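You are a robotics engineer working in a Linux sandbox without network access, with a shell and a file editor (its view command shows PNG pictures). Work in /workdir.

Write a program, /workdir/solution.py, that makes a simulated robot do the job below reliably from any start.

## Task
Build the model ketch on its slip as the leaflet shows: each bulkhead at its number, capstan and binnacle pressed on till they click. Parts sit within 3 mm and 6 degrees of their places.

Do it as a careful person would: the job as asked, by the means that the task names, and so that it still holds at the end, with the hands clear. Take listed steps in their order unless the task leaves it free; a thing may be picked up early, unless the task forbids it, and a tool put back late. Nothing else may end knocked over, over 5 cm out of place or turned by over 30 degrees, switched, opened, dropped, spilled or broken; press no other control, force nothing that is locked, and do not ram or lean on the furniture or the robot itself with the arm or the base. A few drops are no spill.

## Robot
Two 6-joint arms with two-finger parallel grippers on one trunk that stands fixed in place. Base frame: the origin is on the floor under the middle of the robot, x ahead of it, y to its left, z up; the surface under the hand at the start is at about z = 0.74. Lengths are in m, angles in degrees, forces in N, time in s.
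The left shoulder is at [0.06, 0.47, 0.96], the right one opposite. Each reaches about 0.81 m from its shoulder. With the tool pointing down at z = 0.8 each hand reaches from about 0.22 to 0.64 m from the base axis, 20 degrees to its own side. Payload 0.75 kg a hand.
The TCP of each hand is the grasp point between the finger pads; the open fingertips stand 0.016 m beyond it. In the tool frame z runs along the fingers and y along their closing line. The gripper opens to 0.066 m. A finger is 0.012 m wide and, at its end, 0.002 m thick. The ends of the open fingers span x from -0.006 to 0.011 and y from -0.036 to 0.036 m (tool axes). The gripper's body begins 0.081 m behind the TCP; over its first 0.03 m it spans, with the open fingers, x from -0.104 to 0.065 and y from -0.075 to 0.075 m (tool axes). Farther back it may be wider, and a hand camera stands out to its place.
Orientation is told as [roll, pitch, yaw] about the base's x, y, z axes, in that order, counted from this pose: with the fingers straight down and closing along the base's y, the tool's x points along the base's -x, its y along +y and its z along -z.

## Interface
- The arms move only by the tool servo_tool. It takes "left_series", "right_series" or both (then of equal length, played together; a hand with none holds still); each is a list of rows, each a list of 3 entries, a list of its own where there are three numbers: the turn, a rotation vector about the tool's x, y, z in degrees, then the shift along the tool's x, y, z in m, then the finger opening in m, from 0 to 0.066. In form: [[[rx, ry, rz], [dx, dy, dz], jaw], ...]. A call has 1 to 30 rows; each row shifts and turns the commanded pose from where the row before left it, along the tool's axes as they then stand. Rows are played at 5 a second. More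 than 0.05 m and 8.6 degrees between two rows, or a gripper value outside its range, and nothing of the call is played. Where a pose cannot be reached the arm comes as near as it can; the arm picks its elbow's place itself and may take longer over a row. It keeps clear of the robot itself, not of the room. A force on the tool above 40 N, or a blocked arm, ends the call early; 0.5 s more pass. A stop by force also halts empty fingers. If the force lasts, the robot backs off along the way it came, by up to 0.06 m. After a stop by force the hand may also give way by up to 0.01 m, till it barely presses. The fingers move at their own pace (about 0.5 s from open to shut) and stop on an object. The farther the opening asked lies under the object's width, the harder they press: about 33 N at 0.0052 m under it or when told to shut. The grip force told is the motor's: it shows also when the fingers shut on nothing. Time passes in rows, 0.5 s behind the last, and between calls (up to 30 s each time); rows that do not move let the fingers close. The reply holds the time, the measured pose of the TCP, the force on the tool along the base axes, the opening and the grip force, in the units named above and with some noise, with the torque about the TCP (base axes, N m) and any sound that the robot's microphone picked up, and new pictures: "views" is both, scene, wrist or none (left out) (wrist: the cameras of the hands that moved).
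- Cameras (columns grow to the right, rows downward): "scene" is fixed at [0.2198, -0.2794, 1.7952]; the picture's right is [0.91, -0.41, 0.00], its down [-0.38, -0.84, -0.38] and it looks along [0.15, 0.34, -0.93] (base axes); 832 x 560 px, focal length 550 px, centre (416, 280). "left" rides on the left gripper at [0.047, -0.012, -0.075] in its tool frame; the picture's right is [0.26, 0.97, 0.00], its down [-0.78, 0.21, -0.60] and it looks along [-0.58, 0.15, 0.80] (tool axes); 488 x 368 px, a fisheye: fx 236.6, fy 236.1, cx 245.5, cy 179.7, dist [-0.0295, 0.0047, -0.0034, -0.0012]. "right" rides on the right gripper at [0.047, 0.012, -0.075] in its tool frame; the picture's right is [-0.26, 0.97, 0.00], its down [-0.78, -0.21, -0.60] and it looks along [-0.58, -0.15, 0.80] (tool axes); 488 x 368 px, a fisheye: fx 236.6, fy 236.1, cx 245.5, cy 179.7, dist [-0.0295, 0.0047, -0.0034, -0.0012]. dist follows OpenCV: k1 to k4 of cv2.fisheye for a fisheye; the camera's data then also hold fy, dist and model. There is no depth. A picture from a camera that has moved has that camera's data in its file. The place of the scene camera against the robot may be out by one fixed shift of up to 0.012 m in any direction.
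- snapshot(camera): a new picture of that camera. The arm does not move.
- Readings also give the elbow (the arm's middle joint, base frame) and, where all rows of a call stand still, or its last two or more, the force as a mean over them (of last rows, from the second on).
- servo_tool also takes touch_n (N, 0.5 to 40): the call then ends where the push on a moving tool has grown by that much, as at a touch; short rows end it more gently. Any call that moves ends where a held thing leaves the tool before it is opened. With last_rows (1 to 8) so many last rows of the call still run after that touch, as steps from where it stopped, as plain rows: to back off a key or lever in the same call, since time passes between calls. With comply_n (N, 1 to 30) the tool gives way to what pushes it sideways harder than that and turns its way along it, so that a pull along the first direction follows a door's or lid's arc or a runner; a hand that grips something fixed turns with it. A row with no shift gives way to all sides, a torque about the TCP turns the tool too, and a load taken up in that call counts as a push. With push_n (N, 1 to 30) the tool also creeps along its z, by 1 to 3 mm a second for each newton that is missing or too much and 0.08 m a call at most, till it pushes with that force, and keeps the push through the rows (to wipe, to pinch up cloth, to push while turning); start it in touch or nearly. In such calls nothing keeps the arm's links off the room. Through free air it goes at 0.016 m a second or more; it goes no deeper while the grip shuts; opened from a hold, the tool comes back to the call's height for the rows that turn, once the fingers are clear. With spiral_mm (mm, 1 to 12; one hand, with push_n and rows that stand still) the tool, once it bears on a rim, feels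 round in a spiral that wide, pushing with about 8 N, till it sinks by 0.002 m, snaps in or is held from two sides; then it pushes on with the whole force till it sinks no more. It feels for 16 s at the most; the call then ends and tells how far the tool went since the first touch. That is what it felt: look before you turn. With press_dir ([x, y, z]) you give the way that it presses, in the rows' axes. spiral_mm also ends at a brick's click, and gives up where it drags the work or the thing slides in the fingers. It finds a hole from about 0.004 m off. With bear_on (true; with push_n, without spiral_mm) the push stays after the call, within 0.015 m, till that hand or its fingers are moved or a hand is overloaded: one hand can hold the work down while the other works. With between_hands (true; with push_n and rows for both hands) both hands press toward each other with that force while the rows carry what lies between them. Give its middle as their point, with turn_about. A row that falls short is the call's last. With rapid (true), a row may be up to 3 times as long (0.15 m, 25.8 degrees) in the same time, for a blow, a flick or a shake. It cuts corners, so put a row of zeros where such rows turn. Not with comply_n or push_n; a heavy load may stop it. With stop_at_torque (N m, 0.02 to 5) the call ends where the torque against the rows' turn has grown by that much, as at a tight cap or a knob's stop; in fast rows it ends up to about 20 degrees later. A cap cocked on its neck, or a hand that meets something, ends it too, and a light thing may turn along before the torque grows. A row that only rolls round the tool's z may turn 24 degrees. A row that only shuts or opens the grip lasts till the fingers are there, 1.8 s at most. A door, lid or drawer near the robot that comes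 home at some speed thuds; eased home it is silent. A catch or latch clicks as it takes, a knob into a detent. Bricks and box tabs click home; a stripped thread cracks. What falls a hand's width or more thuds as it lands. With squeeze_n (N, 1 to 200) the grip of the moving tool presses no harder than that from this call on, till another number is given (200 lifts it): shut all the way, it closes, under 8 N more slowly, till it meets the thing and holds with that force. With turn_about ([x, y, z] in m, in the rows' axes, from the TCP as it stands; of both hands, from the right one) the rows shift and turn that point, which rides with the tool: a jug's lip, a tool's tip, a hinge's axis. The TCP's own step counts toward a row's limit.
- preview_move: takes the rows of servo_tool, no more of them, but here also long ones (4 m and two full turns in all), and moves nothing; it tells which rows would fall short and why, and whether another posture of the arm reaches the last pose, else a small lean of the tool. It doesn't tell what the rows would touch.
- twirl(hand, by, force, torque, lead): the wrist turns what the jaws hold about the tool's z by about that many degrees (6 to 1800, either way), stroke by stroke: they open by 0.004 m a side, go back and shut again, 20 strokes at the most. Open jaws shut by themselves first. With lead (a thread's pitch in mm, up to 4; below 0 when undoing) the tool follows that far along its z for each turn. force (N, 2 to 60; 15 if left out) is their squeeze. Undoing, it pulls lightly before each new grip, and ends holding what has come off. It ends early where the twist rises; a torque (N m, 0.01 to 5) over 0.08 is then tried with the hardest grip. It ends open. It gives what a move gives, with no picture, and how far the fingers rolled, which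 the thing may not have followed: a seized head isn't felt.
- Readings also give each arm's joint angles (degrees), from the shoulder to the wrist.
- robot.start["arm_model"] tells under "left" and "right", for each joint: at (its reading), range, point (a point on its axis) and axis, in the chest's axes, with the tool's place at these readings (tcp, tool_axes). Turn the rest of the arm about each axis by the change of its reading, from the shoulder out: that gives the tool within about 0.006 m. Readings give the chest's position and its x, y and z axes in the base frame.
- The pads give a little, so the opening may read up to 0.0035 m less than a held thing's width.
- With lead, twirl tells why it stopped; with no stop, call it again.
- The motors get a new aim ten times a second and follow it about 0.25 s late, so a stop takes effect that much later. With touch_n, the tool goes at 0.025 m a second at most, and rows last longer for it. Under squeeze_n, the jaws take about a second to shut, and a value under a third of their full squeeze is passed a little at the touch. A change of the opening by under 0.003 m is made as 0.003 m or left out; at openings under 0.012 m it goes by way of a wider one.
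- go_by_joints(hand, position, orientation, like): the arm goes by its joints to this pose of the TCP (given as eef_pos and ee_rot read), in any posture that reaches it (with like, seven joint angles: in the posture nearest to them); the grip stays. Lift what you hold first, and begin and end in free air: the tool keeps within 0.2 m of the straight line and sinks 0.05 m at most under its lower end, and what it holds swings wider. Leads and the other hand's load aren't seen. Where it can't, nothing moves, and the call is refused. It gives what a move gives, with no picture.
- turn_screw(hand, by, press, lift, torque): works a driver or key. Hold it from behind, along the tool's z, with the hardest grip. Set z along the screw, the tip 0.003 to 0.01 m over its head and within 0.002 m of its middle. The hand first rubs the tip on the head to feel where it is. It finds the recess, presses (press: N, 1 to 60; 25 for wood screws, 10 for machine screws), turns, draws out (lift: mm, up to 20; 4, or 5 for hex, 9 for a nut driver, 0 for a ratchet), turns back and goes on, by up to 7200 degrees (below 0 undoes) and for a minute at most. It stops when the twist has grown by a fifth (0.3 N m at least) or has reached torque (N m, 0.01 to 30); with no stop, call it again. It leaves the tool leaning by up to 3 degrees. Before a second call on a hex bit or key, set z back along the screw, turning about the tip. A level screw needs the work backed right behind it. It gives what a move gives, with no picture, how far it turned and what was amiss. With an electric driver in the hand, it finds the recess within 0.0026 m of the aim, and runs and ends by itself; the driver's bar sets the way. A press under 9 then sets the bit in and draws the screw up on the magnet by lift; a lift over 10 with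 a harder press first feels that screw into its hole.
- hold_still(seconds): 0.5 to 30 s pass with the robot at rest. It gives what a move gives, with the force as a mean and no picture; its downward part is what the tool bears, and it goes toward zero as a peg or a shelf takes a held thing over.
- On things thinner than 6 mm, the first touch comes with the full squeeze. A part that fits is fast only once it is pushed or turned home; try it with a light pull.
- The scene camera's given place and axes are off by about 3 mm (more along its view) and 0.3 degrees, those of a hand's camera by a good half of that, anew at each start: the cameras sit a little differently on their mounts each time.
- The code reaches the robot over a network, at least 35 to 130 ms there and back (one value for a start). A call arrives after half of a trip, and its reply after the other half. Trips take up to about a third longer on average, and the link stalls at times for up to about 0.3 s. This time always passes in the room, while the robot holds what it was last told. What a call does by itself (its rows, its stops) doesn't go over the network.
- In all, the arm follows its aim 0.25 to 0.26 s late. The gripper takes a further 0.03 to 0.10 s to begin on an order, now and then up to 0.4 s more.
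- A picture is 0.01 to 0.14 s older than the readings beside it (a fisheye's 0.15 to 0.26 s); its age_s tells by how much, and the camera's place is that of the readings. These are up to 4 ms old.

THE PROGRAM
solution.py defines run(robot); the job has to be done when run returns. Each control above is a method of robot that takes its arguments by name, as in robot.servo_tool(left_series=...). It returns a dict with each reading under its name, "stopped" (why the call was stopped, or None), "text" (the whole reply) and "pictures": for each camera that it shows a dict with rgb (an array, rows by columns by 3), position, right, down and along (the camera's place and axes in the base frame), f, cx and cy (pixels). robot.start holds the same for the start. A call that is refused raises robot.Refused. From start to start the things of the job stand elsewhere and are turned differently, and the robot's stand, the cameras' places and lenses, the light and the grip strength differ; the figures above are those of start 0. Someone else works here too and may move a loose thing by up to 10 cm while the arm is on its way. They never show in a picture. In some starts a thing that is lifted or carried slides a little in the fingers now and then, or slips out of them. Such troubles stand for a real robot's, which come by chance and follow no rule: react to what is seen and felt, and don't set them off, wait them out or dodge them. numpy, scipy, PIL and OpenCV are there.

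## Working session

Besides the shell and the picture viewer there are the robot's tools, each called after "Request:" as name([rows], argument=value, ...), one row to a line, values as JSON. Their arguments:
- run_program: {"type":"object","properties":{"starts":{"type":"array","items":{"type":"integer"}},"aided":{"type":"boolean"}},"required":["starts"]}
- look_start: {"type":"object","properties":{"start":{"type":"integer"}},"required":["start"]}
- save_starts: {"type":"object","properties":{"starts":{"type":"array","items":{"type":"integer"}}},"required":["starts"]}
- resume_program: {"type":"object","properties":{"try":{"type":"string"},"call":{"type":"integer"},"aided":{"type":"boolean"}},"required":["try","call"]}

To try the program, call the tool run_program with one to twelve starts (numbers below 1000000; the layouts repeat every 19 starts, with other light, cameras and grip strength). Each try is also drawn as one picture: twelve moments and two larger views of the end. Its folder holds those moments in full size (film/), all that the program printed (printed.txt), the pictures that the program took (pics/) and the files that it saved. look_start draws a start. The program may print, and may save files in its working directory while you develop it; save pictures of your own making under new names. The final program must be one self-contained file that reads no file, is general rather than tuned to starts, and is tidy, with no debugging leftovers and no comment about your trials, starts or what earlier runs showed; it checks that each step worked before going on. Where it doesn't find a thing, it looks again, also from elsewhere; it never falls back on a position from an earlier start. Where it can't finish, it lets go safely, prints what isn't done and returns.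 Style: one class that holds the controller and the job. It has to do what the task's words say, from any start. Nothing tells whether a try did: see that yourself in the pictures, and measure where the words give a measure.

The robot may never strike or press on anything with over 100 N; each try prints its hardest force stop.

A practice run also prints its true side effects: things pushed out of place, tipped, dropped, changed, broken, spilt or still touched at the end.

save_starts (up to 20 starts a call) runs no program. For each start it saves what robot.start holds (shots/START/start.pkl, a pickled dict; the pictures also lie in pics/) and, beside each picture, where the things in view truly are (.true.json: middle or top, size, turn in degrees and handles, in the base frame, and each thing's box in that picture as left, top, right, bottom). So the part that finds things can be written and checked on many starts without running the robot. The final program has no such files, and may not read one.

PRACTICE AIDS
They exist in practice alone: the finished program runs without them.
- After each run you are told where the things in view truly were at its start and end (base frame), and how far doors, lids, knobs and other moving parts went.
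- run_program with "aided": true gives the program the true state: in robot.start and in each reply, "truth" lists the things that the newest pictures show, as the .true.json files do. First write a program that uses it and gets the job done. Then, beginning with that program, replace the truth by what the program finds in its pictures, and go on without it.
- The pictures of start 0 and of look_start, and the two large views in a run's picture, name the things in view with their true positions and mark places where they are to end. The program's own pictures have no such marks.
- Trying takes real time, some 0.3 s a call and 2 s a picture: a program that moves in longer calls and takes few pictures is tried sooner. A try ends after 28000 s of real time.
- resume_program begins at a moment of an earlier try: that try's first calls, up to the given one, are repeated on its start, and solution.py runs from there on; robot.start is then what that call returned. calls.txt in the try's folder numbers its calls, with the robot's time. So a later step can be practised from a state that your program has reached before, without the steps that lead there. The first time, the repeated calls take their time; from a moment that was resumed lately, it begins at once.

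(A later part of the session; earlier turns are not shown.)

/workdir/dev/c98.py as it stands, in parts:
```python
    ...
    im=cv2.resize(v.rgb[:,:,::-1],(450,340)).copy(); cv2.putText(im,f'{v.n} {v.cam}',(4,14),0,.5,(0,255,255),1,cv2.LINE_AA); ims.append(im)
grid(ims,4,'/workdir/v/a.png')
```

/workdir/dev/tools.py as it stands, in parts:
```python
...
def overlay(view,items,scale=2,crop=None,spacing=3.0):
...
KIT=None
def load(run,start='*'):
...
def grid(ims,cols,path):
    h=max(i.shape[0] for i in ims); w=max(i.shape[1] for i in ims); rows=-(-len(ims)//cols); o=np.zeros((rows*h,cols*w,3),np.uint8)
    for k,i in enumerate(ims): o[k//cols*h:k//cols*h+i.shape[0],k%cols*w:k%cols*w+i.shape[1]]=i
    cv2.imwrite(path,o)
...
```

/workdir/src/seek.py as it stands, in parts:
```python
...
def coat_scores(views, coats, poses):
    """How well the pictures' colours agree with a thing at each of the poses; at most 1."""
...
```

Request:
run_program(starts=[304,285,323,342,361,380], aided=true)

```text
start 304: the program ran to its end; ended at 334 s after 116 calls; force stops 0; side effects: none; picture: runs/049_start304/film.png
truly, at the start (base frame, m): keel building slip middle [0.552, 0.097, 0.791], turned -87.0 degrees; bulkhead middle [0.426, 0.439, 0.773], turned -2.0 degrees; bulkhead middle [0.558, 0.435, 0.773], turned -2.0 degrees; bulkhead middle [0.338, 0.442, 0.773], turned -2.0 degrees; bulkhead middle [0.602, 0.433, 0.773], turned -2.0 degrees; bulkhead middle [0.47, 0.438, 0.773], turned -2.0 degrees; bulkhead middle [0.382, 0.44, 0.773], turned -2.0 degrees; bulkhead middle [0.514, 0.436, 0.773], turned -2.0 degrees; ship deck middle [0.453, -0.192, 0.76], turned 0.0 degrees; ship cabin middle [0.274, -0.288, 0.758], turned -47.0 degrees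; dinghy middle [0.629, -0.266, 0.753], turned -90.0 degrees; short mast middle [0.54, -0.308, 0.816], turned -90.0 degrees; tall mast middle [0.59, -0.308, 0.841], turned -90.0 degrees; capstan middle [0.437, -0.324, 0.761], turned -90.0 degrees; binnacle middle [0.485, -0.292, 0.764], turned -90.0 degrees; ship fittings board middle [0.455, -0.24, 0.755], turned -90.0 degrees
truly, at the end (base frame, m): keel building slip middle [0.552, 0.097, 0.791], turned -87.0 degrees; bulkhead middle [0.426, 0.439, 0.773], turned -2.0 degrees; bulkhead middle [0.558, 0.435, 0.773], turned -2.0 degrees; bulkhead middle [0.338, 0.442, 0.773], turned -2.0 degrees; bulkhead middle [0.602, 0.433, 0.773], turned -2.0 degrees; bulkhead middle [0.47, 0.438, 0.773], turned -2.0 degrees; bulkhead middle [0.382, 0.44, 0.773], turned -2.0 degrees; bulkhead middle [0.514, 0.436, 0.773], turned -2.0 degrees; ship deck middle [0.453, -0.192, 0.76], turned 0.0 degrees; ship cabin middle [0.274, -0.288, 0.758], turned -47.0 degrees; dinghy middle [0.399, -0.044, 0.748], turned 180.0 degrees; short mast middle [0.54, -0.308, 0.816], turned -90.0 degrees; tall mast middle [0.341, -0.001, 0.747], turned 175.0 degrees; capstan middle [0.437, -0.324, 0.761], turned -90.0 degrees; binnacle middle [0.485, -0.292, 0.764], turned -90.0 degrees; ship fittings board middle [0.455, -0.24, 0.755], turned -90.0 degrees

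start 285: the program ran to its end; ended at 360 s after 110 calls; force stops 0; side effects: none; picture: runs/049_start285/film.png
truly, at the start (base frame, m): keel building slip middle [0.552, 0.097, 0.791], turned -87.0 degrees; bulkhead middle [0.426, 0.439, 0.773], turned -2.0 degrees; bulkhead middle [0.558, 0.435, 0.773], turned -2.0 degrees; bulkhead middle [0.338, 0.442, 0.773], turned -2.0 degrees; bulkhead middle [0.602, 0.433, 0.773], turned -2.0 degrees; bulkhead middle [0.47, 0.438, 0.773], turned -2.0 degrees; bulkhead middle [0.382, 0.44, 0.773], turned -2.0 degrees; bulkhead middle [0.514, 0.436, 0.773], turned -2.0 degrees; ship deck middle [0.453, -0.192, 0.76], turned 0.0 degrees; ship cabin middle [0.274, -0.288, 0.758], turned -47.0 degrees; dinghy middle [0.629, -0.266, 0.753], turned -90.0 degrees; short mast middle [0.54, -0.308, 0.816], turned -90.0 degrees; tall mast middle [0.59, -0.308, 0.841], turned -90.0 degrees; capstan middle [0.437, -0.324, 0.761], turned -90.0 degrees; binnacle middle [0.485, -0.292, 0.764], turned -90.0 degrees; bulkhead board middle [0.47, 0.438, 0.75], turned -92.0 degrees
truly, at the end (base frame, m): keel building slip middle [0.552, 0.097, 0.791], turned -87.0 degrees; bulkhead middle [0.426, 0.439, 0.773], turned -2.0 degrees; bulkhead middle [0.558, 0.435, 0.773], turned -2.0 degrees; bulkhead middle [0.338, 0.442, 0.773], turned -2.0 degrees; bulkhead middle [0.602, 0.433, 0.773], turned -2.0 degrees; bulkhead middle [0.47, 0.438, 0.773], turned -2.0 degrees; bulkhead middle [0.382, 0.44, 0.773], turned -2.0 degrees; bulkhead middle [0.514, 0.436, 0.773], turned -2.0 degrees; ship deck middle [0.452, -0.192, 0.76], turned 0.0 degrees; ship cabin middle [0.274, -0.288, 0.758], turned -47.0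 degrees; dinghy middle [0.469, -0.484, 0.748], turned -137.0 degrees; short mast middle [0.539, -0.308, 0.816], turned -90.0 degrees; tall mast middle [0.343, 0.081, 0.747], turned 174.0 degrees; capstan middle [0.436, -0.324, 0.761], turned -90.0 degrees; binnacle middle [0.484, -0.292, 0.764], turned -90.0 degrees; ship fittings board middle [0.454, -0.24, 0.755], turned -90.0 degrees

start 323: the program ran to its end; ended at 223 s after 55 calls; force stops 0; side effects: none; picture: runs/049_start323/film.png
truly, at the start (base frame, m): keel building slip middle [0.552, 0.097, 0.791], turned -87.0 degrees; bulkhead middle [0.426, 0.439, 0.773], turned -2.0 degrees; bulkhead middle [0.558, 0.435, 0.773], turned -2.0 degrees; bulkhead middle [0.338, 0.442, 0.773], turned -2.0 degrees; bulkhead middle [0.602, 0.433, 0.773], turned -2.0 degrees; bulkhead middle [0.47, 0.438, 0.773], turned -2.0 degrees; bulkhead middle [0.382, 0.44, 0.773], turned -2.0 degrees; bulkhead middle [0.514, 0.436, 0.773], turned -2.0 degrees; ship deck middle [0.453, -0.192, 0.76], turned 0.0 degrees; ship cabin middle [0.274, -0.288, 0.758], turned -47.0 degrees; dinghy middle [0.629, -0.266, 0.753], turned -90.0 degrees; short mast middle [0.54, -0.308, 0.816], turned -90.0 degrees; tall mast middle [0.59, -0.308, 0.841], turned -90.0 degrees; capstan middle [0.437, -0.324, 0.761], turned -90.0 degrees; binnacle middle [0.485, -0.292, 0.764], turned -90.0 degrees; ship fittings board middle [0.455, -0.24, 0.755], turned -90.0 degrees
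truly, at the end (base frame, m): keel building slip middle [0.552, 0.097, 0.791], turned -87.0 degrees; bulkhead middle [0.426, 0.439, 0.773], turned -2.0 degrees; bulkhead middle [0.558, 0.435, 0.773], turned -2.0 degrees; bulkhead middle [0.338, 0.442, 0.773], turned -2.0 degrees; bulkhead middle [0.602, 0.433, 0.773], turned -2.0 degrees; bulkhead middle [0.47, 0.438, 0.773], turned -2.0 degrees; bulkhead middle [0.382, 0.44, 0.773], turned -2.0 degrees; bulkhead middle [0.514, 0.436, 0.773], turned -2.0 degrees; ship deck middle [0.453, -0.192, 0.76], turned 0.0 degrees; ship cabin middle [0.274, -0.288, 0.758], turned -47.0 degrees; dinghy middle [0.629, -0.266, 0.753], turned -90.0 degrees; short mast middle [0.54, -0.308, 0.816], turned -90.0 degrees; tall mast middle [0.59, -0.308, 0.841], turned -90.0 degrees; capstan middle [0.437, -0.324, 0.761], turned -90.0 degrees; binnacle middle [0.485, -0.292, 0.764], turned -90.0 degrees; ship fittings board middle [0.455, -0.24, 0.755], turned -90.0 degrees

start 342: the program ran to its end; ended at 330 s after 125 calls; force stops 0; side effects: none; picture: runs/049_start342/film.png
truly, at the start (base frame, m): keel building slip middle [0.552, 0.097, 0.791], turned -87.0 degrees; bulkhead middle [0.426, 0.439, 0.773], turned -2.0 degrees; bulkhead middle [0.558, 0.435, 0.773], turned -2.0 degrees; bulkhead middle [0.338, 0.442, 0.773], turned -2.0 degrees; bulkhead middle [0.602, 0.433, 0.773], turned -2.0 degrees; bulkhead middle [0.47, 0.438, 0.773], turned -2.0 degrees; bulkhead middle [0.382, 0.44, 0.773], turned -2.0 degrees; bulkhead middle [0.514, 0.436, 0.773], turned -2.0 degrees; ship deck middle [0.453, -0.192, 0.76], turned 0.0 degrees; ship cabin middle [0.274, -0.288, 0.758], turned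 -47.0 degrees; dinghy middle [0.629, -0.266, 0.753], turned -90.0 degrees; short mast middle [0.54, -0.308, 0.816], turned -90.0 degrees; tall mast middle [0.59, -0.308, 0.841], turned -90.0 degrees; capstan middle [0.437, -0.324, 0.761], turned -90.0 degrees; binnacle middle [0.485, -0.292, 0.764], turned -90.0 degrees; ship fittings board middle [0.455, -0.24, 0.755], turned -90.0 degrees
truly, at the end (base frame, m): keel building slip middle [0.552, 0.097, 0.791], turned -87.0 degrees; bulkhead middle [0.426, 0.439, 0.773], turned -2.0 degrees; bulkhead middle [0.558, 0.435, 0.773], turned -2.0 degrees; bulkhead middle [0.338, 0.442, 0.773], turned -2.0 degrees; bulkhead middle [0.602, 0.433, 0.773], turned -2.0 degrees; bulkhead middle [0.47, 0.438, 0.773], turned -2.0 degrees; bulkhead middle [0.382, 0.44, 0.773], turned -2.0 degrees; bulkhead middle [0.514, 0.436, 0.773], turned -2.0 degrees; ship deck middle [0.453, -0.192, 0.76], turned 0.0 degrees; ship cabin middle [0.274, -0.288, 0.758], turned -47.0 degrees; dinghy middle [0.373, 0.236, 0.748], turned 30.0 degrees; short mast middle [0.54, -0.308, 0.816], turned -90.0 degrees; tall mast middle [0.337, 0.08, 0.747], turned 178.0 degrees; capstan middle [0.437, -0.324, 0.761], turned -90.0 degrees; binnacle middle [0.485, -0.292, 0.764], turned -90.0 degrees; bulkhead board middle [0.47, 0.438, 0.75], turned -92.0 degrees

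start 361: the program ran to its end; ended at 356 s after 113 calls; force stops 0; side effects: none; picture: runs/049_start361/film.png
truly, at the start (base frame, m): keel building slip middle [0.552, 0.097, 0.791], turned -87.0 degrees; bulkhead middle [0.426, 0.439, 0.773], turned -2.0 degrees; bulkhead middle [0.558, 0.435, 0.773], turned -2.0 degrees; bulkhead middle [0.338, 0.442, 0.773], turned -2.0 degrees; bulkhead middle [0.602, 0.433, 0.773], turned -2.0 degrees; bulkhead middle [0.47, 0.438, 0.773], turned -2.0 degrees; bulkhead middle [0.382, 0.44, 0.773], turned -2.0 degrees; bulkhead middle [0.514, 0.436, 0.773], turned -2.0 degrees; ship deck middle [0.453, -0.192, 0.76], turned 0.0 degrees; ship cabin middle [0.274, -0.288, 0.758], turned -47.0 degrees; dinghy middle [0.629, -0.266, 0.753], turned -90.0 degrees; short mast middle [0.54, -0.308, 0.816], turned -90.0 degrees; tall mast middle [0.59, -0.308, 0.841], turned -90.0 degrees; capstan middle [0.437, -0.324, 0.761], turned -90.0 degrees; binnacle middle [0.485, -0.292, 0.764], turned -90.0 degrees; ship fittings board middle [0.455, -0.24, 0.755], turned -90.0 degrees
truly, at the end (base frame, m): keel building slip middle [0.552, 0.097, 0.791], turned -87.0 degrees; bulkhead middle [0.426, 0.439, 0.773], turned -2.0 degrees; bulkhead middle [0.558, 0.435, 0.773], turned -2.0 degrees; bulkhead middle [0.338, 0.442, 0.773], turned -2.0 degrees; bulkhead middle [0.602, 0.433, 0.773], turned -2.0 degrees; bulkhead middle [0.47, 0.438, 0.773], turned -2.0 degrees; bulkhead middle [0.382, 0.44, 0.773], turned -2.0 degrees; bulkhead middle [0.514, 0.436, 0.773], turned -2.0 degrees; ship deck middle [0.45, -0.192, 0.76], turned 0.0 degrees; ship cabin middle [0.27, -0.288, 0.758], turned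 -48.0 degrees; dinghy middle [0.512, -0.471, 0.748], turned -48.0 degrees; short mast middle [0.536, -0.309, 0.816], turned -90.0 degrees; tall mast middle [0.342, 0.002, 0.747], turned 175.0 degrees; capstan middle [0.433, -0.324, 0.761], turned -90.0 degrees; binnacle middle [0.481, -0.292, 0.764], turned -90.0 degrees; ship fittings board middle [0.451, -0.24, 0.755], turned -90.0 degrees

start 380: the program ran to its end; ended at 395 s after 152 calls; force stops 0; side effects: none; picture: runs/049_start380/film.png
truly, at the start (base frame, m): keel building slip middle [0.552, 0.097, 0.791], turned -87.0 degrees; bulkhead middle [0.426, 0.439, 0.773], turned -2.0 degrees; bulkhead middle [0.558, 0.435, 0.773], turned -2.0 degrees; bulkhead middle [0.338, 0.442, 0.773], turned -2.0 degrees; bulkhead middle [0.602, 0.433, 0.773], turned -2.0 degrees; bulkhead middle [0.47, 0.438, 0.773], turned -2.0 degrees; bulkhead middle [0.382, 0.44, 0.773], turned -2.0 degrees; bulkhead middle [0.514, 0.436, 0.773], turned -2.0 degrees; ship deck middle [0.453, -0.192, 0.76], turned 0.0 degrees; ship cabin middle [0.274, -0.288, 0.758], turned -47.0 degrees; dinghy middle [0.629, -0.266, 0.753], turned -90.0 degrees; short mast middle [0.54, -0.308, 0.816], turned -90.0 degrees; tall mast middle [0.59, -0.308, 0.841], turned -90.0 degrees; capstan middle [0.437, -0.324, 0.761], turned -90.0 degrees; binnacle middle [0.485, -0.292, 0.764], turned -90.0 degrees; bulkhead board middle [0.47, 0.438, 0.75], turned -92.0 degrees
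truly, at the end (base frame, m): keel building slip middle [0.552, 0.097, 0.791], turned -87.0 degrees; bulkhead middle [0.426, 0.439, 0.773], turned -2.0 degrees; bulkhead middle [0.558, 0.435, 0.773], turned -2.0 degrees; bulkhead middle [0.338, 0.442, 0.773], turned -2.0 degrees; bulkhead middle [0.602, 0.433, 0.773], turned -2.0 degrees; bulkhead middle [0.47, 0.438, 0.773], turned -2.0 degrees; bulkhead middle [0.382, 0.44, 0.773], turned -2.0 degrees; bulkhead middle [0.514, 0.436, 0.773], turned -2.0 degrees; ship deck middle [0.453, -0.192, 0.76], turned 0.0 degrees; ship cabin middle [0.274, -0.288, 0.758], turned -47.0 degrees; dinghy middle [0.342, 0.233, 0.748], turned 150.0 degrees; short mast middle [0.539, -0.308, 0.816], turned -90.0 degrees; tall mast middle [0.337, 0.081, 0.747], turned 176.0 degrees; capstan middle [0.437, -0.324, 0.761], turned -90.0 degrees; binnacle middle [0.485, -0.292, 0.764], turned -90.0 degrees; bulkhead board middle [0.47, 0.438, 0.75], turned -92.0 degrees
```

```bash
cd /workdir; for s in 304 285 323 342 361 380; do echo "== $s"; sed -n '/SURVEY/,$p' runs/049_start$s/log.txt | grep -vE "checkpoint|examine|plan_carry dinghy -> \[None|plan_relay|set_aside|SURVEY" | cut -c1-130; done
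```

```text
== 304
[40] plan_pick dinghy -> [None inf] 3.8s
[40] plan_clearing dinghy -> [tall mast [right 11 49]] 1.1s
[42] TROUBLE RuntimeError('no free way for the right arm')
[42] plan_pick dinghy -> [None inf] 3.7s
[42] plan_clearing dinghy -> [tall mast [right 0 51]] 1.1s
[52] put_down right tall mast (0.340 0.094 0.748 y90 t90)
[64] plan_pick dinghy -> [[right 1 48 (0.000 0.000 0.000 y0 t0)] 1.23] 0.9s
[75] HELD True 45.70
[76] put_down right dinghy (0.434 -0.400 0.745 y90 t26)
[95] found dinghy (0.430 -0.400 0.741 y-93 t1) [3.4 4.7 1. ] 3s
[95] plan_pick dinghy -> [[right 1 1 (0.000 0.000 0.000 y0 t0)] 0.38] 1.1s
[105] HELD True 23.20
[106] put_down right dinghy (0.400 -0.040 0.740 y180 t0)
[116] calls 116 pictures 25 sim 334 real 363 cpu 93 rss 428
== 285
[41] plan_pick dinghy -> [None inf] 3.5s
[41] plan_clearing dinghy -> [tall mast [right 11 49]] 0.7s
[43] TROUBLE RuntimeError('no free way for the right arm')
[43] plan_pick dinghy -> [None inf] 3.0s
[43] plan_clearing dinghy -> [tall mast [right 0 51]] 0.6s
[54] put_down right tall mast (0.340 0.174 0.748 y90 t90)
[66] plan_pick dinghy -> [[right 0 53 (0.000 0.000 0.000 y0 t0)] 1.05] 0.8s
[75] TROUBLE RuntimeError('the fingers missed the dinghy')
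[88] found dinghy (0.627 -0.260 0.750 y92 t29) [3.7 7.1 3.9] 4s
[88] plan_pick dinghy -> [[right 1 53 (0.000 0.000 0.000 y0 t0)] 1.20] 0.8s
[98] HELD True 45.60
[99] put_down right dinghy (0.432 -0.403 0.746 y30 t29)
[109] REPLY servo_tool stopped in row 1 (right hand): the held thing left the tool; the commanded pose is now the measured one ['s
[109] TROUBLE RuntimeError('the right arm stopped short: stopped in row 1 (right hand): the held thing left the tool; the commande
[110] TROUBLE AttributeError("'NoneType' object has no attribute 'held'")
[110] Traceback (most recent call last):
  File "solution.py", line 2620, in run
    ~~~~~~~~~^^^^^^^^^^^^^^^^^^^^^^^^^^^^^^^^^^^^^^^^^^^^^^^^^^^^^^^^^^^^^^^^^^
  File "solution.py", line 2553, in persist
    return super().persist(thing,done,f,*a)
           ~~~~~~~~~~~~~~~^^^^^^^^^^^^^^^^^
  File "solution.py", line 2404, in persist
    step(thing)
    ~~~~^^^^^^^
  File "solution.py", line 2551, in f
    try: step(t)
         ~~~~^^^
  File "solution.py", line 2620, in <lambda>
                                                    ~~~~~~~~~~~^^^^^^^^^^^^^
  File "solution.py", line 2592, in f
    r=getattr(KetchBuilder,name)(s,*a,**k)
    part = arm.held
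           ^^^^^^^^
AttributeError: 'NoneType' object has no attribute 'held'

[110] calls 110 pictures 24 sim 360 real 402 cpu 112 rss 403
== 323
[41] plan_pick dinghy -> [None inf] 3.8s
[41] plan_clearing dinghy -> [tall mast [right 11 49]] 0.8s
[42] TROUBLE RuntimeError('no free way for the right arm')
[42] plan_pick dinghy -> [None inf] 3.7s
[42] plan_clearing dinghy -> [tall mast [right 0 51]] 0.7s
[45] TROUBLE RuntimeError('the tall mast is not where it was')
[46] plan_pick dinghy -> [None inf] 3.3s
[46] plan_clearing dinghy -> None 0.6s
[46] TROUBLE LookupError('no way to take the dinghy')
[55] found dinghy (0.630 -0.261 0.747 y92 t26) [4.1 5.4 1. ] 4s
[55] plan_pick dinghy -> [None inf] 3.3s
[55] plan_clearing dinghy -> None 0.7s
[55] TROUBLE LookupError('no way to take the dinghy')
[55] HELD False None
[55] calls 55 pictures 21 sim 223 real 288 cpu 84 rss 419
== 342
[47] plan_pick dinghy -> [None inf] 2.5s
[47] plan_clearing dinghy -> [tall mast [right 12 47]] 0.9s
[58] put_down right tall mast (0.340 0.174 0.748 y90 t90)
[71] plan_pick dinghy -> [[right 1 53 (0.000 0.000 0.000 y0 t0)] 1.54] 0.8s
[82] HELD True 45.80
[83] put_down right dinghy (0.400 0.040 0.740 y0 t0)
[102] found dinghy (0.400 0.044 0.741 y-180 t2) [-0.8  4.6  1.5] 3s
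[102] plan_carry dinghy -> [[left 0 17] 2.36] 0.3s
[112] HELD True 23.70
[113] put_down left dinghy (0.370 0.240 0.740 y-150 t0)
[125] calls 125 pictures 27 sim 330 real 332 cpu 71 rss 400
== 361
[42] plan_pick dinghy -> [None inf] 3.2s
[42] plan_clearing dinghy -> [tall mast [right 11 49]] 0.7s
[43] TROUBLE RuntimeError('no free way for the right arm')
[43] plan_pick dinghy -> [None inf] 3.1s
[43] plan_clearing dinghy -> [tall mast [right 0 51]] 0.6s
[59] put_down right tall mast (0.340 0.094 0.748 y90 t90)
[71] plan_pick dinghy -> [[right 0 53 (0.000 0.000 0.000 y0 t0)] 1.12] 0.8s
[81] TROUBLE RuntimeError('the fingers missed the dinghy')
[92] found dinghy (0.625 -0.266 0.749 y90 t32) [7.1 7.4 1.3] 4s
[92] plan_pick dinghy -> [[right 1 52 (0.000 0.000 0.000 y0 t0)] 1.33] 0.8s
[101] HELD True 45.50
[102] put_down right dinghy (0.434 -0.402 0.746 y60 t32)
[112] REPLY servo_tool stopped in row 1 (right hand): the held thing left the tool; the commanded pose is now the measured one ['s
[112] TROUBLE RuntimeError('the right arm stopped short: stopped in row 1 (right hand): the held thing left the tool; the commande
[113] TROUBLE AttributeError("'NoneType' object has no attribute 'held'")
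[113] Traceback (most recent call last):
  File "solution.py", line 2620, in run
    ~~~~~~~~~^^^^^^^^^^^^^^^^^^^^^^^^^^^^^^^^^^^^^^^^^^^^^^^^^^^^^^^^^^^^^^^^^^
  File "solution.py", line 2553, in persist
    return super().persist(thing,done,f,*a)
           ~~~~~~~~~~~~~~~^^^^^^^^^^^^^^^^^
  File "solution.py", line 2404, in persist
    step(thing)
    ~~~~^^^^^^^
  File "solution.py", line 2551, in f
    try: step(t)
         ~~~~^^^
  File "solution.py", line 2620, in <lambda>
                                                    ~~~~~~~~~~~^^^^^^^^^^^^^
  File "solution.py", line 2592, in f
    r=getattr(KetchBuilder,name)(s,*a,**k)
    part = arm.held
           ^^^^^^^^
AttributeError: 'NoneType' object has no attribute 'held'

[113] calls 113 pictures 24 sim 356 real 392 cpu 105 rss 413
== 380
[41] plan_pick dinghy -> [None inf] 3.8s
[41] plan_clearing dinghy -> [tall mast [right 12 47]] 0.7s
[51] put_down right tall mast (0.340 0.174 0.748 y90 t90)
[64] plan_pick dinghy -> [[right 0 49 (0.000 0.000 0.000 y0 t0)] 1.25] 0.9s
[73] TROUBLE RuntimeError('the fingers missed the dinghy')
[94] found dinghy (0.585 -0.245 0.751 y-147 t1) [3.7 6.2 2.6] 11s
[94] plan_pick dinghy -> [[right 0 45 (0.000 0.000 0.000 y0 t0)] 1.30] 0.9s
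[108] HELD True 45.60
[109] put_down right dinghy (0.400 -0.040 0.740 y0 t0)
[127] found dinghy (0.401 -0.039 0.741 y-180 t2) [1.8 5.4 1.2] 3s
[127] plan_carry dinghy -> [[left 0 49] 2.92] 0.3s
[139] HELD True 45.60
[140] put_down left dinghy (0.340 0.240 0.740 y150 t0)
[152] calls 152 pictures 34 sim 395 real 384 cpu 83 rss 413
```

```bash
cd /workdir && for s in 285 361 380 304 342; do echo "== $s"; awk '/take right dinghy/{f=1} f{print} /HELD/{if(f)exit}' runs/049_start$s/steps.txt | grep -E "take|step|see right dinghy|TROUBLE|HELD|travel right \(" | cut -c1-140; done; echo; sed -n '/^\[4[2-6]\]/p' runs/049_start323/steps.txt | cut -c1-140 | head -20
```

```text
== 285
[66] take right dinghy 0 53 (0.000 0.000 0.000 y0 t0)
[66] travel right (0.630 -0.259 0.816 y2 t20)
[70]    see right dinghy 0.95/150 ok 1.1mm 0.5deg
[72]       step [-2.2 -1.6  9.6] [ 0.   0.3 -0.4] lag -0.7 F [-8.9, -3.7, 3.9] w 62.1
[73]       step [-2.7 -1.9  4.8] [-0.1  0.6 -0.3] lag -1.4 F [-15.8, -7.6, 4.7] w 62.1
[74]       step [ 1.3 -0.5 -0.6] [-0.   0.4 -0.4] lag -2.8 F [-16.9, -7.6, 3.4] w 62.1
[75] TROUBLE RuntimeError('the fingers missed the dinghy')
[88]    see right dinghy 0.94/118 ok 0.3mm 0.5deg
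[88] take right dinghy 1 53 (0.000 0.000 0.000 y0 t0)
[88] travel right (0.629 -0.260 0.819 y2 t16)
[91]    see right dinghy 0.97/148 ok 0.5mm 0.4deg
[93]       step [ 0.1 -0.8 11.9] [ 0.1 -0.2 -0.1] lag 1.7 F [4.1, 1.8, 2.9] w 61.8
[94]       step [-0.1 -1.   8.5] [ 0.1 -0.3 -0.1] lag 2.4 F [2.2, 0.7, 3.9] w 61.8
[95]       step [-1.8 -1.9  1.2] [-0.2  0.3 -0.2] lag -1.0 F [-12.0, -5.1, 4.3] w 61.8
[96]       step [-1.3 -0.8 -2.4] [-0.2  0.4 -0.3] lag -2.9 F [-17.8, -8.4, 2.6] w 61.8
[98] HELD True 45.60
== 361
[71] take right dinghy 0 53 (0.000 0.000 0.000 y0 t0)
[71] travel right (0.631 -0.260 0.815 y1 t18)
[75]    see right dinghy 0.95/146 ok 0.5mm 1.2deg
[77]       step [-1.7 -0.5 11.4] [ 0.1  0.1 -0.2] lag 1.1 F [-4.5, -1.9, 3.9] w 61.9
[78]       step [-2.8 -1.   5.7] [-0.1  0.5 -0.2] lag -0.6 F [-11.7, -4.0, 3.6] w 61.9
[79]       step [-2.6 -0.9 -0.1] [-0.1  0.7 -0.2] lag -2.4 F [-15.7, -5.6, 3.8] w 61.9
[80]       step [0.4 0.3 0.2] [-0.1  0.3 -0.3] lag -1.9 F [-18.0, -8.5, 2.9] w 61.9
[81] TROUBLE RuntimeError('the fingers missed the dinghy')
[92]    see right dinghy 0.94/131 ok 0.7mm 0.4deg
[92] take right dinghy 1 52 (0.000 0.000 0.000 y0 t0)
[92] travel right (0.628 -0.265 0.816 y-0 t13)
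[94]    see right dinghy 0.96/148 ok 1.9mm 0.3deg
[96]       step [ 0.2  0.5 12.4] [-0.  -0.1  0. ] lag 2.2 F [4.5, 0.7, 3.6] w 61.9
[97]       step [0.  0.5 8.8] [-0.1 -0.2  0.1] lag 2.6 F [4.4, 1.3, 3.9] w 61.9
[98]       step [-0.7  0.2  3.8] [-0.1  0.1  0.2] lag 1.6 F [-2.1, -0.3, 3.4] w 61.9
[99]       step [-1.4 -0.2 -1.7] [-0.2  0.3  0.1] lag 0.1 F [-8.0, -2.4, 3.2] w 61.9
[101] HELD True 45.50
== 380
[64] take right dinghy 0 49 (0.000 0.000 0.000 y0 t0)
[64] travel right (0.631 -0.259 0.817 y1 t13)
[68]    see right dinghy 0.96/138 ok 0.3mm 3.4deg
[70]       step [ 0.  -1.9  9.1] [-0.3  0.3 -0.5] lag -1.1 F [-23.1, -8.5, 1.6] w 61.9
[71]       step [ 0.2 -1.7  3.9] [-0.4  0.6 -0.5] lag -2.2 F [-20.7, -8.6, 2.5] w 61.9
[72]       step [ 0.3 -0.7  0.2] [-0.4  0.5 -0.6] lag -1.9 F [-16.9, -7.2, 4.3] w 61.9
[73] TROUBLE RuntimeError('the fingers missed the dinghy')
[94]    see right dinghy 0.93/130 ok 0.2mm 0.9deg
[94] take right dinghy 0 45 (0.000 0.000 0.000 y0 t0)
[94] travel right (0.582 -0.241 0.820 y-57 t24)
[96]    see right dinghy 0.97/152 ok 0.3mm 0.5deg
[98]       step [-2.2 -0.8 10.5] [-0.2  0.5 -0.1] lag 0.1 F [-14.2, -9.2, 3.9] w 61.9
[99]       step [-0.9  0.2  5.2] [-0.3  0.6 -0. ] lag -1.2 F [-16.3, -10.9, 3.0] w 61.9
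[100]       step [-0.2  0.6  0.9] [-0.3  0.7  0. ] lag -1.4 F [-16.2, -9.7, 3.8] w 61.9
[101]       step [0.3 0.9 0.7] [-0.2  0.5  0.1] lag -0.3 F [-14.5, -8.4, 3.7] w 61.9
[102]       step [0.8 1.3 0.8] [-0.1  0.4  0.2] lag 0.9 F [-9.1, -4.7, 4.6] w 61.9
[103]       step [1.5 1.5 0.1] [0.1 0.2 0.2] lag 1.3 F [-0.1, 0.1, 3.3] w 61.9
[104]       step [ 2.2  1.6 -0.3] [0.2 0.  0.2] lag 1.2 F [4.6, 2.9, 2.8] w 61.9
[105]       step [ 2.1  1.4 -0.6] [0.1 0.1 0.2] lag 1.1 F [2.9, 3.5, 2.8] w 61.9
[106]       step [ 2.   1.  -0.8] [0.1 0.1 0.2] lag 1.1 F [3.1, 2.6, 2.3] w 61.9
[108] HELD True 45.60
== 304
[64] take right dinghy 1 48 (0.000 0.000 0.000 y0 t0)
[64] travel right (0.630 -0.260 0.817 y1 t13)
[68]    see right dinghy 0.95/141 ok 0.8mm 4.1deg
[70]       step [ 1.  -0.3 13. ] [-0.1 -0.2 -0.1] lag 2.8 F [4.3, 2.5, 4.0] w 61.9
[71]       step [-0.1 -0.6  9.3] [-0.1 -0.2 -0.1] lag 3.1 F [5.2, 1.9, 5.1] w 61.9
[72]       step [-1.4 -1.2  2.9] [-0.3  0.2 -0.2] lag 0.7 F [-9.4, -3.8, 4.3] w 61.9
[73]       step [-2.7 -1.6 -2.5] [-0.4  0.6 -0.1] lag -1.3 F [-19.8, -8.7, 3.9] w 61.9
[75] HELD True 45.70
== 342
[71] take right dinghy 1 53 (0.000 0.000 0.000 y0 t0)
[71] travel right (0.631 -0.260 0.817 y0 t10)
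[75]    see right dinghy 0.84/145 ok 1.7mm 2.2deg
[77]       step [-1.7 -0.9  8.8] [-0.4  0.4  0. ] lag -1.3 F [-20.0, -8.9, 2.2] w 61.9
[78]       step [-0.8 -0.4  4.1] [-0.5  0.5  0. ] lag -1.9 F [-20.4, -8.2, 3.5] w 61.9
[79]       step [ 0.3 -0.1  0.7] [-0.5  0.5  0. ] lag -1.3 F [-19.1, -8.9, 3.6] w 61.9
[80]       step [ 0.5  0.3 -0.2] [-0.4  0.5 -0.1] lag -1.2 F [-16.6, -7.2, 4.1] w 61.9
[82] HELD True 45.80

[42] == checkpoint stuck42
[42] TROUBLE RuntimeError('no free way for the right arm')
[42] recover
[42] plan_carry dinghy -> [None inf] 0.0s
[42] plan_pick dinghy -> [None inf] 3.7s
[42] plan_clearing dinghy -> [tall mast [right 0 51]] 0.7s
[42] take right tall mast 0 51
[42] travel right (0.588 -0.313 0.874 y-112 t65)
[45]    see right board 0.87/46 ok 0.3mm 0.1deg
[45]    see right tall mast 0.79/163 ok 1.3mm 0.1deg
[45]    see right board 0.89/46 ok 0.3mm 0.1deg
[45]    see right tall mast 0.78/163 ok 0.7mm 0.1deg
[45]    see right board 0.87/46 ok 0.1mm 0.0deg
[45] TROUBLE RuntimeError('the tall mast is not where it was')
[45] recover
[45] withdraw right
[46] plan_carry dinghy -> [None inf] 0.0s
[46] plan_pick dinghy -> [None inf] 3.3s
[46] plan_clearing dinghy -> None 0.6s
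[46] TROUBLE LookupError('no way to take the dinghy')
```

```bash
cd /workdir && cat src/find.py
```

```text
    # ------------------------------------------------------------ finding things

    def overview(self, second=False):
        """A picture of the scene camera with the arms swung out of its way; a second one shows what they hid in the first."""
        points = grid_points(np.arange(0.22, 0.65, 0.03), np.arange(-0.55, 0.6, 0.03), [TABLE])
        eye = Record(pose=self.place(self.scene), screens=[])
        for arm in self.arms.values():
            postures = [REST] + [UPRIGHT + np.r_[waist, 0, 0, 0, 0, 0] * DEG for waist in (-30, -60, -90)]
            postures = np.array(postures + [ASIDE] * (arm.name == 'right'))
            free = np.array([in_sight(eye, points, self.screens(arm, q)) for q in postures])
            best = np.argmax(free.mean(1) + 0.04 * postures[:, 0])
            q = postures[np.argmax((free & ~free[best]).sum(1) + postures[:, 0]) if second else best]
            if not arm.held and np.abs(self.joints(arm) - q).max() > 8 * DEG:
                self.travel(arm, q)
        view = self.snap(self.scene)
        self.set_screens(view)
        return view

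    def look(self, point, things=(), sights=(), ranges=(0.15, 0.2), arms=None):
        """A picture of a place from the nearest free hand that can take one."""
        arms = arms or sorted(self.arms.values(), key=lambda arm: np.linalg.norm(arm.shoulder - point))
        for ranges, arm in product((ranges, (0.24, 0.29, 0.35, 0.42)), arms):
            q = None if arm.held else self.viewpoint(arm, point, things, sights, ranges)
            if q is not None:
                self.travel(arm, q, WIDEST)
                view = self.snap(arm.camera)
                view.sight = self.sight(arm.camera, point)
                self.set_screens(view)
                self.observe(view, *self.landmarks(point)[:None if arm.calibrated else 1])
                return view
        raise RuntimeError('no camera has a place to look from')

    def landmarks(self, point):
        """The bases near a point, the nearest first."""
        bases = [(np.linalg.norm(self.middle(base) - point), base) for base in (self.slip, self.rack, self.board) if not base.lost]
        return [base for distance, base in sorted(bases, key=lambda pair: pair[0]) if distance < 0.33]

    def find(self, thing, views=()):
        """Search for a thing until it is measured again: in the pictures at hand, then in new ones from more and more places."""
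        locate = self.locate_bench if thing is self.bench else self.locate_part if thing.host else self.locate_base
        places = [self.middle(thing)[:2]] * thing.known + [(0.4, y) for y in (-0.4, -0.15, 0.15, 0.4)]
        looks = [partial(self.look, np.r_[place, TABLE + 0.03], ranges=(0.26, 0.32)) for place in places if self.arms['left'].calibrated]
        thing.refuted = []
        for look in [None] * bool(views) + [self.overview, *looks, partial(self.overview, True)]:
            try:
                if locate(thing, *([look()] if look else views)):
                    return
            except RuntimeError as trouble:
                print(f'looking for the {thing.name}: {trouble}')
                thing.lost = True
        raise LookupError(f'the {thing.name} is nowhere to be seen')

    def locate_bench(self, bench, view):
        """The bench stands square in front of the robot."""
        spread = play_of((0.025, 0.07, 0), Z * 0.5 * DEG)
        fits = [seek_shape(view, bench.shape, flat_pose(x, 0.05, TABLE, 0), spread) for x in np.arange(0.55, 0.81, 0.05)]
        scores = coat_scores([view], bench.coats, np.array([fit.pose for fit in fits]))
        fit = fits[np.argmax(scores + [fit.merit for fit in fits])]
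        if fit.share > 0.3:
            self.put(bench, None, fit.pose, (0.015, 0.015, 0.3 * MM), (0.05 * DEG, 0.05 * DEG, DEG))
            self.measure(view, bench, 0.3)
        return not bench.lost

    def bench_points(self, view, height):
        """Points at a height over that part of the bench where the view can show loose things."""
        points = grid_points(np.arange(0.1, 0.85, 0.004), np.arange(-0.65, 0.7, 0.004), [TABLE + height])
        x, y, _ = apply(inverse(self.place(self.bench)), points).T
        near = np.linalg.norm(points - view.pose[:3, 3], axis=1) < (0.45 if view.fisheye else np.inf)
        return points[(-0.4 < x) & (x < np.where(np.abs(y) < 0.27, -0.05, 0.08)) & (np.abs(y) < 0.595) & near]

    def key_spots(self, views, thing, key, points, count):
        taken = [apply(self.place(other), c.corners) for other in self.known(thing, self.bench) if not other.lost
                 for c in other.coats if alike(c.colour, key.colour)]
        return spots(views, key, points, taken, count) if len(points) else []

    def level_pose(self, view, thing, height):
        """Where one picture shows a big thing that stands level at a height over the bench, or None."""
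        seeds = [poses_at(point, key, [np.eye(3)], 36) for key in thing.keys
                 for point in self.key_spots([view], thing, key, self.bench_points(view, height + key.centre[2]),
                                             90 if key.size > 0.1 else 6)]
        if not seeds:
            return None
        poses = np.array([poses[coat_scores([view], thing.coats, poses).argmax()] for poses in seeds])
        poses, _ = climb([view], thing, poses, play_of((0.012, 0.012, 0), Z * 4 * DEG), len(poses))
        poses = poses[distinct(thing, poses, 0.02, 8 * DEG)[:6]]
        poses = poses if thing.twin is None else np.r_[poses, poses[:3] @ thing.twin]
        others = self.shapes(self.root(thing), *self.riders(self.root(thing)))
        fits = [seek_shape(view, thing.shape, T, play_of((0.012, 0.012, 2 * MM), Z * 2.5 * DEG), others, 2) for T in poses]
        scores = coat_scores([view], thing.coats, np.array([fit.pose for fit in fits]))
        best = np.argmax(scores + [fit.merit for fit in fits])
        return fits[best].pose if fits[best].share > 0.45 and scores[best] > min(0.4, 1 - fits[best].share) else None

    def nearby_pose(self, view, base):
        """Where one picture shows the edges of a base, or of the deck on it, around where it was; or None."""
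        guide = self.deck if self.deck.parent is base else base
        place, spread = self.place(guide), play_of((0.02, 0.02, 2 * MM), Z * 4 * DEG)
        fits = [seek_shape(view, guide.shape, nudged(place, np.r_[x, y, 0, 0, 0, 3 * yaw]), spread, tries=2)
                for x, y, yaw in product((0, -0.06, 0.06), repeat=3)]
        fit = max(fits, key=lambda fit: fit.merit)
        return fit.pose @ inverse(place) @ self.place(base) if fit.share > 0.4 else None

    def locate_base(self, base, view):
        """The slip's colours do not show under its deck. A rack keeps its way round."""
        T = None if self.deck.parent is base else self.level_pose(view, base, 0)
        if T is None and base.known:
            T = self.nearby_pose(view, base)
        if T is None:
            return False
        yaw = yaw_of(T) + np.pi * (base is self.rack and T[:3, 0] @ base.local[:3, 0] < 0)
        self.put(base, None, flat_pose(*T[:2, 3], TABLE, yaw), (0.015, 0.015, 0.3 * MM), (0.1 * DEG, 0.1 * DEG, 2 * DEG))
        self.shows(view, base)
        return not self.arms['left'].calibrated or self.verify(base)

    def take_stock(self, view, base):
        """Tell which part stands in which place of a base, by the colours and edges in this picture and earlier ones."""
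        parts = [part for part in self.parts if part.store == base.name]
        if parts:
            poses = self.place(base) @ base.places
            shares = np.array([[fit_shape([view], part.shape, T, play_of(MM, DEG), (), (3, 2)).share for T in poses]
                               for part in parts])
            base.stock += np.array([coat_scores([view], part.keys, poses) for part in parts]) + shares - shares.mean(0)
            for k, place in zip(*linear_sum_assignment(base.stock, maximize=True)):
                self.put(parts[k], base, base.places[place], (0.6 * MM, 1.5 * MM, 0.5 * MM), DEG)
                parts[k].lost = base.stock[k, place] < 0.2

    def guess_usual(self, view, part):
        """Suppose a part to be in its store, in its seat or lying level, if the picture suggests it."""
        base, host = self.things.get(part.store), self.things[part.host]
        others = [other.local[:3, 3] for other in self.known(part) if other.parent is base and not other.lost]
        places = [(base, place) for place in (base.places if base else ())
                  if not any(np.linalg.norm(place[:3, 3] - other) < 0.01 for other in others)]
        places += [(host, part.seat)] * (self.slip is self.root(host) and part.touched)
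        if places:
            scores = coat_scores([view], part.coats, np.array([self.place(parent) @ local for parent, local in places]))
            if scores.max() > 0.15:
                self.put(part, *places[scores.argmax()], (0.6 * MM, 1.5 * MM, 0.5 * MM + 4 * MM * part.touched), DEG)
                return True
        T = self.level_pose(view, part, MAT * MM) if part is self.deck else None
        if T is not None:
            self.put(part, None, T, (0.01, 0.01, 3 * MM), 1.5 * DEG)
            self.measure(view, part)
        return T is not None

    def verify(self, thing):
        """Measure a thing from two sides; it counts as lost unless it shows."""
        sights, seen = [], []
        for _ in range(2):
            view = self.look(self.middle(thing), [thing], sights)
            sights.append(view.sight)
            seen.append(self.shows(view, thing))
        thing.lost = seen.count(True) <= seen.count(False)
        return not thing.lost

    def shows(self, view, thing):
        """Whether a picture shows a thing's edges and colours where it is supposed to be (None: out of sight)."""
        if self.deck.parent is thing:
            seen = self.observe(view, self.deck)
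            return seen['slip'] or seen['deck']
        return self.observe(view, thing)[thing.name] and (thing.host is None or self.looks_like(view, thing))

    def looks_like(self, view, part):
        """Whether a picture shows a part's colours at its place, and not rather those of another part from its store."""
        place = self.place(part)[None]
        rivals = [coat_scores([view], other.keys, place)[0] for other in self.parts if other.store == part.store == 'rack']
        return bool(coat_scores([view], part.coats, place)[0] > 0.15
                    and coat_scores([view], part.keys, place)[0] + 0.25 > max(rivals, default=-1))

    def likely_places(self, view, part):
        """Where a picture suggests that a part lies, as (score, view, key, pose); parts are laid out on their board."""
        found, others = [], self.shapes(part)
        for key in part.keys:
            for point in self.key_spots([view], part, key, self.bench_points(view, 0.018), 10):
                poses = poses_at(point, key, part.stances[:, :3, :3], 16)
                poses, scores = climb([view], part, poses, play_of((3 * MM, 3 * MM, 0), Z * 10 * DEG), 4)
                around = project(view, point + grid_points(*[np.linspace(-1, 1, 12) * (key.size + 0.025)] * 2, [0]))
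                clutter = np.max([sample(colour_map(view, colour), around) for colour in (key.colour, 'yellow')], 0).mean()
                covered = not in_sight(view, np.array([[*point[:2], TABLE + 0.01]]), others)[0]
                off_board = (np.abs(apply(inverse(self.place(self.board)), point)[:2]) > (0.21, 0.2)).any()
                doubt = 1.5 * max(clutter - (key.size / (key.size + 0.025)) ** 2 / 4, 0) + 0.3 * covered
                if scores[0] - doubt > 0.2:
                    uppermost = max(part.keys, key=lambda key: key.area * np.maximum(key.normals @ poses[0, 2, :3], 0).mean())
                    found.append((scores[0] - doubt - 0.5 * (off_board and not part.touched), view, uppermost, poses[0]))
        return found

    def locate_part(self, part, *views):
        if self.guess_usual(views[0], part):
            guess = self.middle(part)
            part.lost = not self.verify(part) or np.linalg.norm(self.middle(part) - guess) > 0.015
            if not part.lost:
                return True
        places = [place for view in views for place in self.likely_places(view, part)]
        for _, view, key, T in sorted(places, key=lambda place: -place[0])[:2 + len(views)]:
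            point = apply(T, key.centre)
            if sum(np.linalg.norm(point - other) < 0.02 for other in part.refuted) < 2:
                part.refuted.append(point)
                if self.examine(view, part, key, T):
                    return True
        part.known = False
        return False

    def examine(self, first, part, key, T):
        """Look from two sides at what a first picture suggested, and fit the part there in any attitude."""
        point, views = apply(T, key.centre), []
        back = unit(first.pose[:3, 3] - point)
        around = grid_points(*[np.arange(-0.018, 0.019, 0.003)] * 2, [0])
        for heights in (np.arange(-0.018, 0.13 if part.touched else 0.03, 0.003), np.arange(-0.018, 0.019, 0.003)):
            self.put(part, None, shifted(T, point - apply(T, key.centre)), 0.01, 10 * DEG)
            part.lost = True
            views.append(self.look(point, [part], [view.sight for view in views]))
            points = (point + around[:, None] + np.outer(heights, back / back[2])).reshape(-1, 3)
            found = self.key_spots([first, *views][-2:], part, key, points[points[:, 2] > TABLE], 1)
            if not found:
                return False
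            point = found[0]
        fit = any_attitude(views, part, key, point, self.shapes(part))
        solids = [(base.solid, self.place(base)) for base in (self.slip, self.rack, self.board) if not base.lost]
        sunk = max(TABLE - apply(fit.pose, part.solid.points)[:, 2].min(), -clearance([(part.solid, fit.pose)], solids, 0))
        if fit.share > 0.33 and fit.score > min(0.35, 0.6 - fit.share / 2) and sunk < 6 * MM:
            self.put(part, None, fit.pose, 2 * MM, 4 * DEG)
            seen = self.measure(views[1], part, max(0.4, 1 - 1.2 * fit.share)).good
            part.lost = not (seen and any(self.looks_like(view, part) for view in views))
        return not part.lost

    def survey(self):
        """Find everything, and calibrate each arm by looking at the two bases nearest to it."""
        bases, views = [self.slip, self.board, self.rack], [self.overview()]
        for base in [self.bench] + bases:
            self.find(base, views)
            self.take_stock(views[0], base)
        self.guess_usual(views[0], self.deck)
        for arm in self.arms.values():
            for base in sorted(bases, key=lambda base: np.linalg.norm(self.middle(base) - arm.shoulder))[1::-1]:
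                sights = []
                for _ in range(2):
                    view = self.look(self.middle(base), [base], sights, (0.2, 0.26), [arm])
                    self.take_stock(view, base)
                    sights.append(view.sight)
                    views += [view] * (base is self.board)
            arm.calibrated = True
        for base in bases:
            base.home = self.place(base)
        for part in self.parts:
            if part.lost:
                with suppress(LookupError):
                    self.find(part, views)

    @staticmethod
    def root(thing):
        """What a thing stands on in the end, short of the bench."""
        while thing.parent is not None and not hasattr(thing.parent, 'shoulder'):
            thing = thing.parent
        return thing
```

```bash
cd /workdir/dev && cat > c99.py <<'EOF'
from tools import *
import tools
V=[v for v in load(49,323) if v.n==45]+[v for v in load(49,304) if 43<=v.n<=47]
ims=[]
for v in V:
    if 'tall mast' not in getattr(v,'poses',{}): continue
    v.tones={}; 
    k=tools.KIT['tall mast']
    try: print(v.n,[coat_scores([v],[c],v.poses['tall mast'][None])[0] for c in k['coats']],coat_scores([v],k['coats'],v.poses['tall mast'][None]))
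    except Exception as e: print(repr(e))
    ims.append(overlay(v,[(k['shape'],v.poses['tall mast'])],1.5,spacing=8).copy())
grid(ims,2,'/workdir/v/a.png')
EOF
python3 c99.py; sed -n 1,95p ../src/seek.py
```

```text
TypeError("'>=' not supported between instances of 'dict' and 'float'")
TypeError("'>=' not supported between instances of 'dict' and 'float'")


# ---------------------------------------------------------------- finding things by their colours
# A colour is given against the bench's wood, in logarithms, by its ranges of red less green, blue less green and brightness.

PALETTE = {'bench': ((-0.05, 0.05), (-0.07, 0.07), (-0.7, 0.3)),
           'wood': ((0.0, 0.14), (-0.28, -0.06), (-1.0, 0.2)), 'mat': ((-0.5, -0.3), (0.0, 0.13), (-1.0, -0.2)),
           'brown': ((0.16, 0.26), (-0.15, -0.02), (-0.7, 0.0)), 'mahogany': ((0.18, 0.4), (-0.28, 0.1), (-1.7, -0.55)),
           'iron': ((-0.18, 0.0), (0.1, 0.3), (-1.8, -0.55)), 'brass': ((-0.25, 0.3), (-1.2, -0.42), (-1.5, 0.3)),
           'spar': ((0.12, 0.27), (-0.38, -0.19), (-0.9, 0.1)), 'white': ((-0.14, -0.05), (0.14, 0.25), (-0.25, 0.7)),
           'red': ((0.5, 0.95), (0.0, 0.2), (-1.1, 0.0)), 'orange': ((0.27, 0.42), (-0.62, -0.33), (-1.2, 0.0)),
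           'yellow': ((-0.04, 0.1), (-1.15, -0.5), (-1.2, 0.1)), 'green': ((-0.85, -0.45), (-0.4, -0.18), (-1.1, -0.2)),
           'blue': ((-0.85, -0.4), (0.42, 0.65), (-1.0, 0.1)), 'purple': ((0.05, 0.25), (0.5, 0.9), (-1.0, 0.0))}


def alike(first, second):
    """Whether two colours of the palette overlap."""
    return all(a[0] < b[1] and b[0] < a[1] for a, b in zip(PALETTE[first], PALETTE[second]))


def grid_points(*axes):
    return np.stack(np.meshgrid(*axes, indexing='ij'), -1).reshape(-1, len(axes))


def balance(view):
    """Express a picture's colours against the wood in it, and note where it shows nothing but the hands."""
    pixels = project(view, grid_points(np.arange(0.25, 0.65, 0.01), np.arange(-0.6, 0.6, 0.01), [TABLE]))
    shades = np.log(sample(view.smooth, pixels[in_picture(view, pixels)]) + 10)
    red, green, blue = shades.T
    wood = shades[(0 < red - green) & (red - green < 0.3) & (0.08 < green - blue) & (green - blue < 0.6) & (green > 4)]
    tones = np.log(view.smooth + 10) - (np.median(wood, 0) if len(wood) > 20 else np.log([170, 148, 115]))
    view.tones = np.dstack([tones[..., 0] - tones[..., 1], tones[..., 2] - tones[..., 1], tones.mean(2)]).astype(np.float32)
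    height, width = view.rgb.shape[:2]
    pixels = grid_points(np.arange(1.5, height, 4), np.arange(1.5, width, 4))[:, ::-1]
    far = view.pose[:3, 3] + pixel_rays(view, pixels) * (0.2 if view.fisheye else 1.1)
    free = (in_picture(view, pixels, 2) & in_sight(view, far)).reshape(height // 4, width // 4)
    view.free = cv2.resize(free.astype(np.float32), (width, height))


def colour_map(view, colour):
    """How much each pixel looks like a colour of the palette."""
    if colour not in view.maps:
        if not hasattr(view, 'tones'):
            balance(view)
        miss = (view.tones - np.clip(view.tones, *np.float32(PALETTE[colour]).T)) / np.float32((0.05, 0.05, 0.15))
        view.maps[colour] = np.exp(-np.sum(miss ** 2, 2) / 2) * view.free + 0.25 * (1 - view.free)
    return view.maps[colour]


def spots(views, key, points, taken, count):
    """Those of the points where the pictures best show a spot of the key's colour and size; taken are coats of
    other things, as arrays of corners."""
    score = 0
    for view in views:
        shown = colour_map(view, key.colour) * view.free
        for corners in taken:
            outline = cv2.convexHull(np.clip(project(view, corners), -1e4, 1e4).astype(np.int32))
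            cv2.polylines(cv2.fillConvexPoly(shown, outline, 0), [outline], True, 0, 5)
        width = 0.3 * key.size * view.focal[0] / np.linalg.norm(points.mean(0) - view.pose[:3, 3])
        shown = cv2.GaussianBlur(shown, (0, 0), width) - key.outlined * (key.size < 0.1) * cv2.GaussianBlur(shown, (0, 0), 2.5 * width)
        pixels = project(view, points)
        score = score + np.sqrt(np.maximum(sample(shown, pixels), 0) * in_picture(view, pixels))
    found = []
    while len(found) < count and score.max() > 0.1:
        found.append(points[score.argmax()])
        score = score * (np.linalg.norm(points - found[-1], axis=1) > min(0.6 * key.size, 0.03))
    return found


def coat_scores(views, coats, poses):
    """How well the pictures' colours agree with a thing at each of the poses; at most 1."""
    if len(poses) > 1000:
        return np.concatenate([coat_scores(views, coats, some) for some in np.array_split(poses, len(poses) // 1000 + 1)])
    axes, origins = poses[:, :3, :3], poses[:, None, :3, 3]
    angles = np.arange(12) * np.pi / 6
    total = weights = 1e-6
    for view, coat in ((view, coat) for view in views for coat in coats):
        def shown(points):
            return sample(colour_map(view, coat.colour), project(view, points @ axes.transpose(0, 2, 1) + origins))

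        sight = unit((view.pose[:3, 3] - origins) @ axes - coat.centre)
        slant = np.maximum(np.sum(coat.normals * sight, 2), 0)
        facing = np.minimum(3 * slant, 1)
        score = np.sum(facing * shown(coat.points), 1) / (facing.sum(1) + 1e-6)
        if coat.outlined:
            first = unit(np.cross(sight, (0.5, 0.6, 0.7)))
            ways = np.cos(angles)[:, None] * first + np.sin(angles)[:, None] * np.cross(sight, first)
            margin = 1.5 * MM + 0.04 * coat.size + 0.8 * np.linalg.norm(origins - view.pose[:3, 3], axis=2, keepdims=True) / view.focal[0]
            ring = coat.corners[np.argmax(ways @ coat.corners.T, 2)] + margin * ways
            score = score - shown(np.concatenate([ring, (ring + np.roll(ring, 1, 1)) / 2], 1)).mean(1)
        weight = np.sqrt(slant.mean(1) * coat.area) * (2 if coat.key else 1)
        total, weights = total + weight * score, weights + weight
    return total / weights
```

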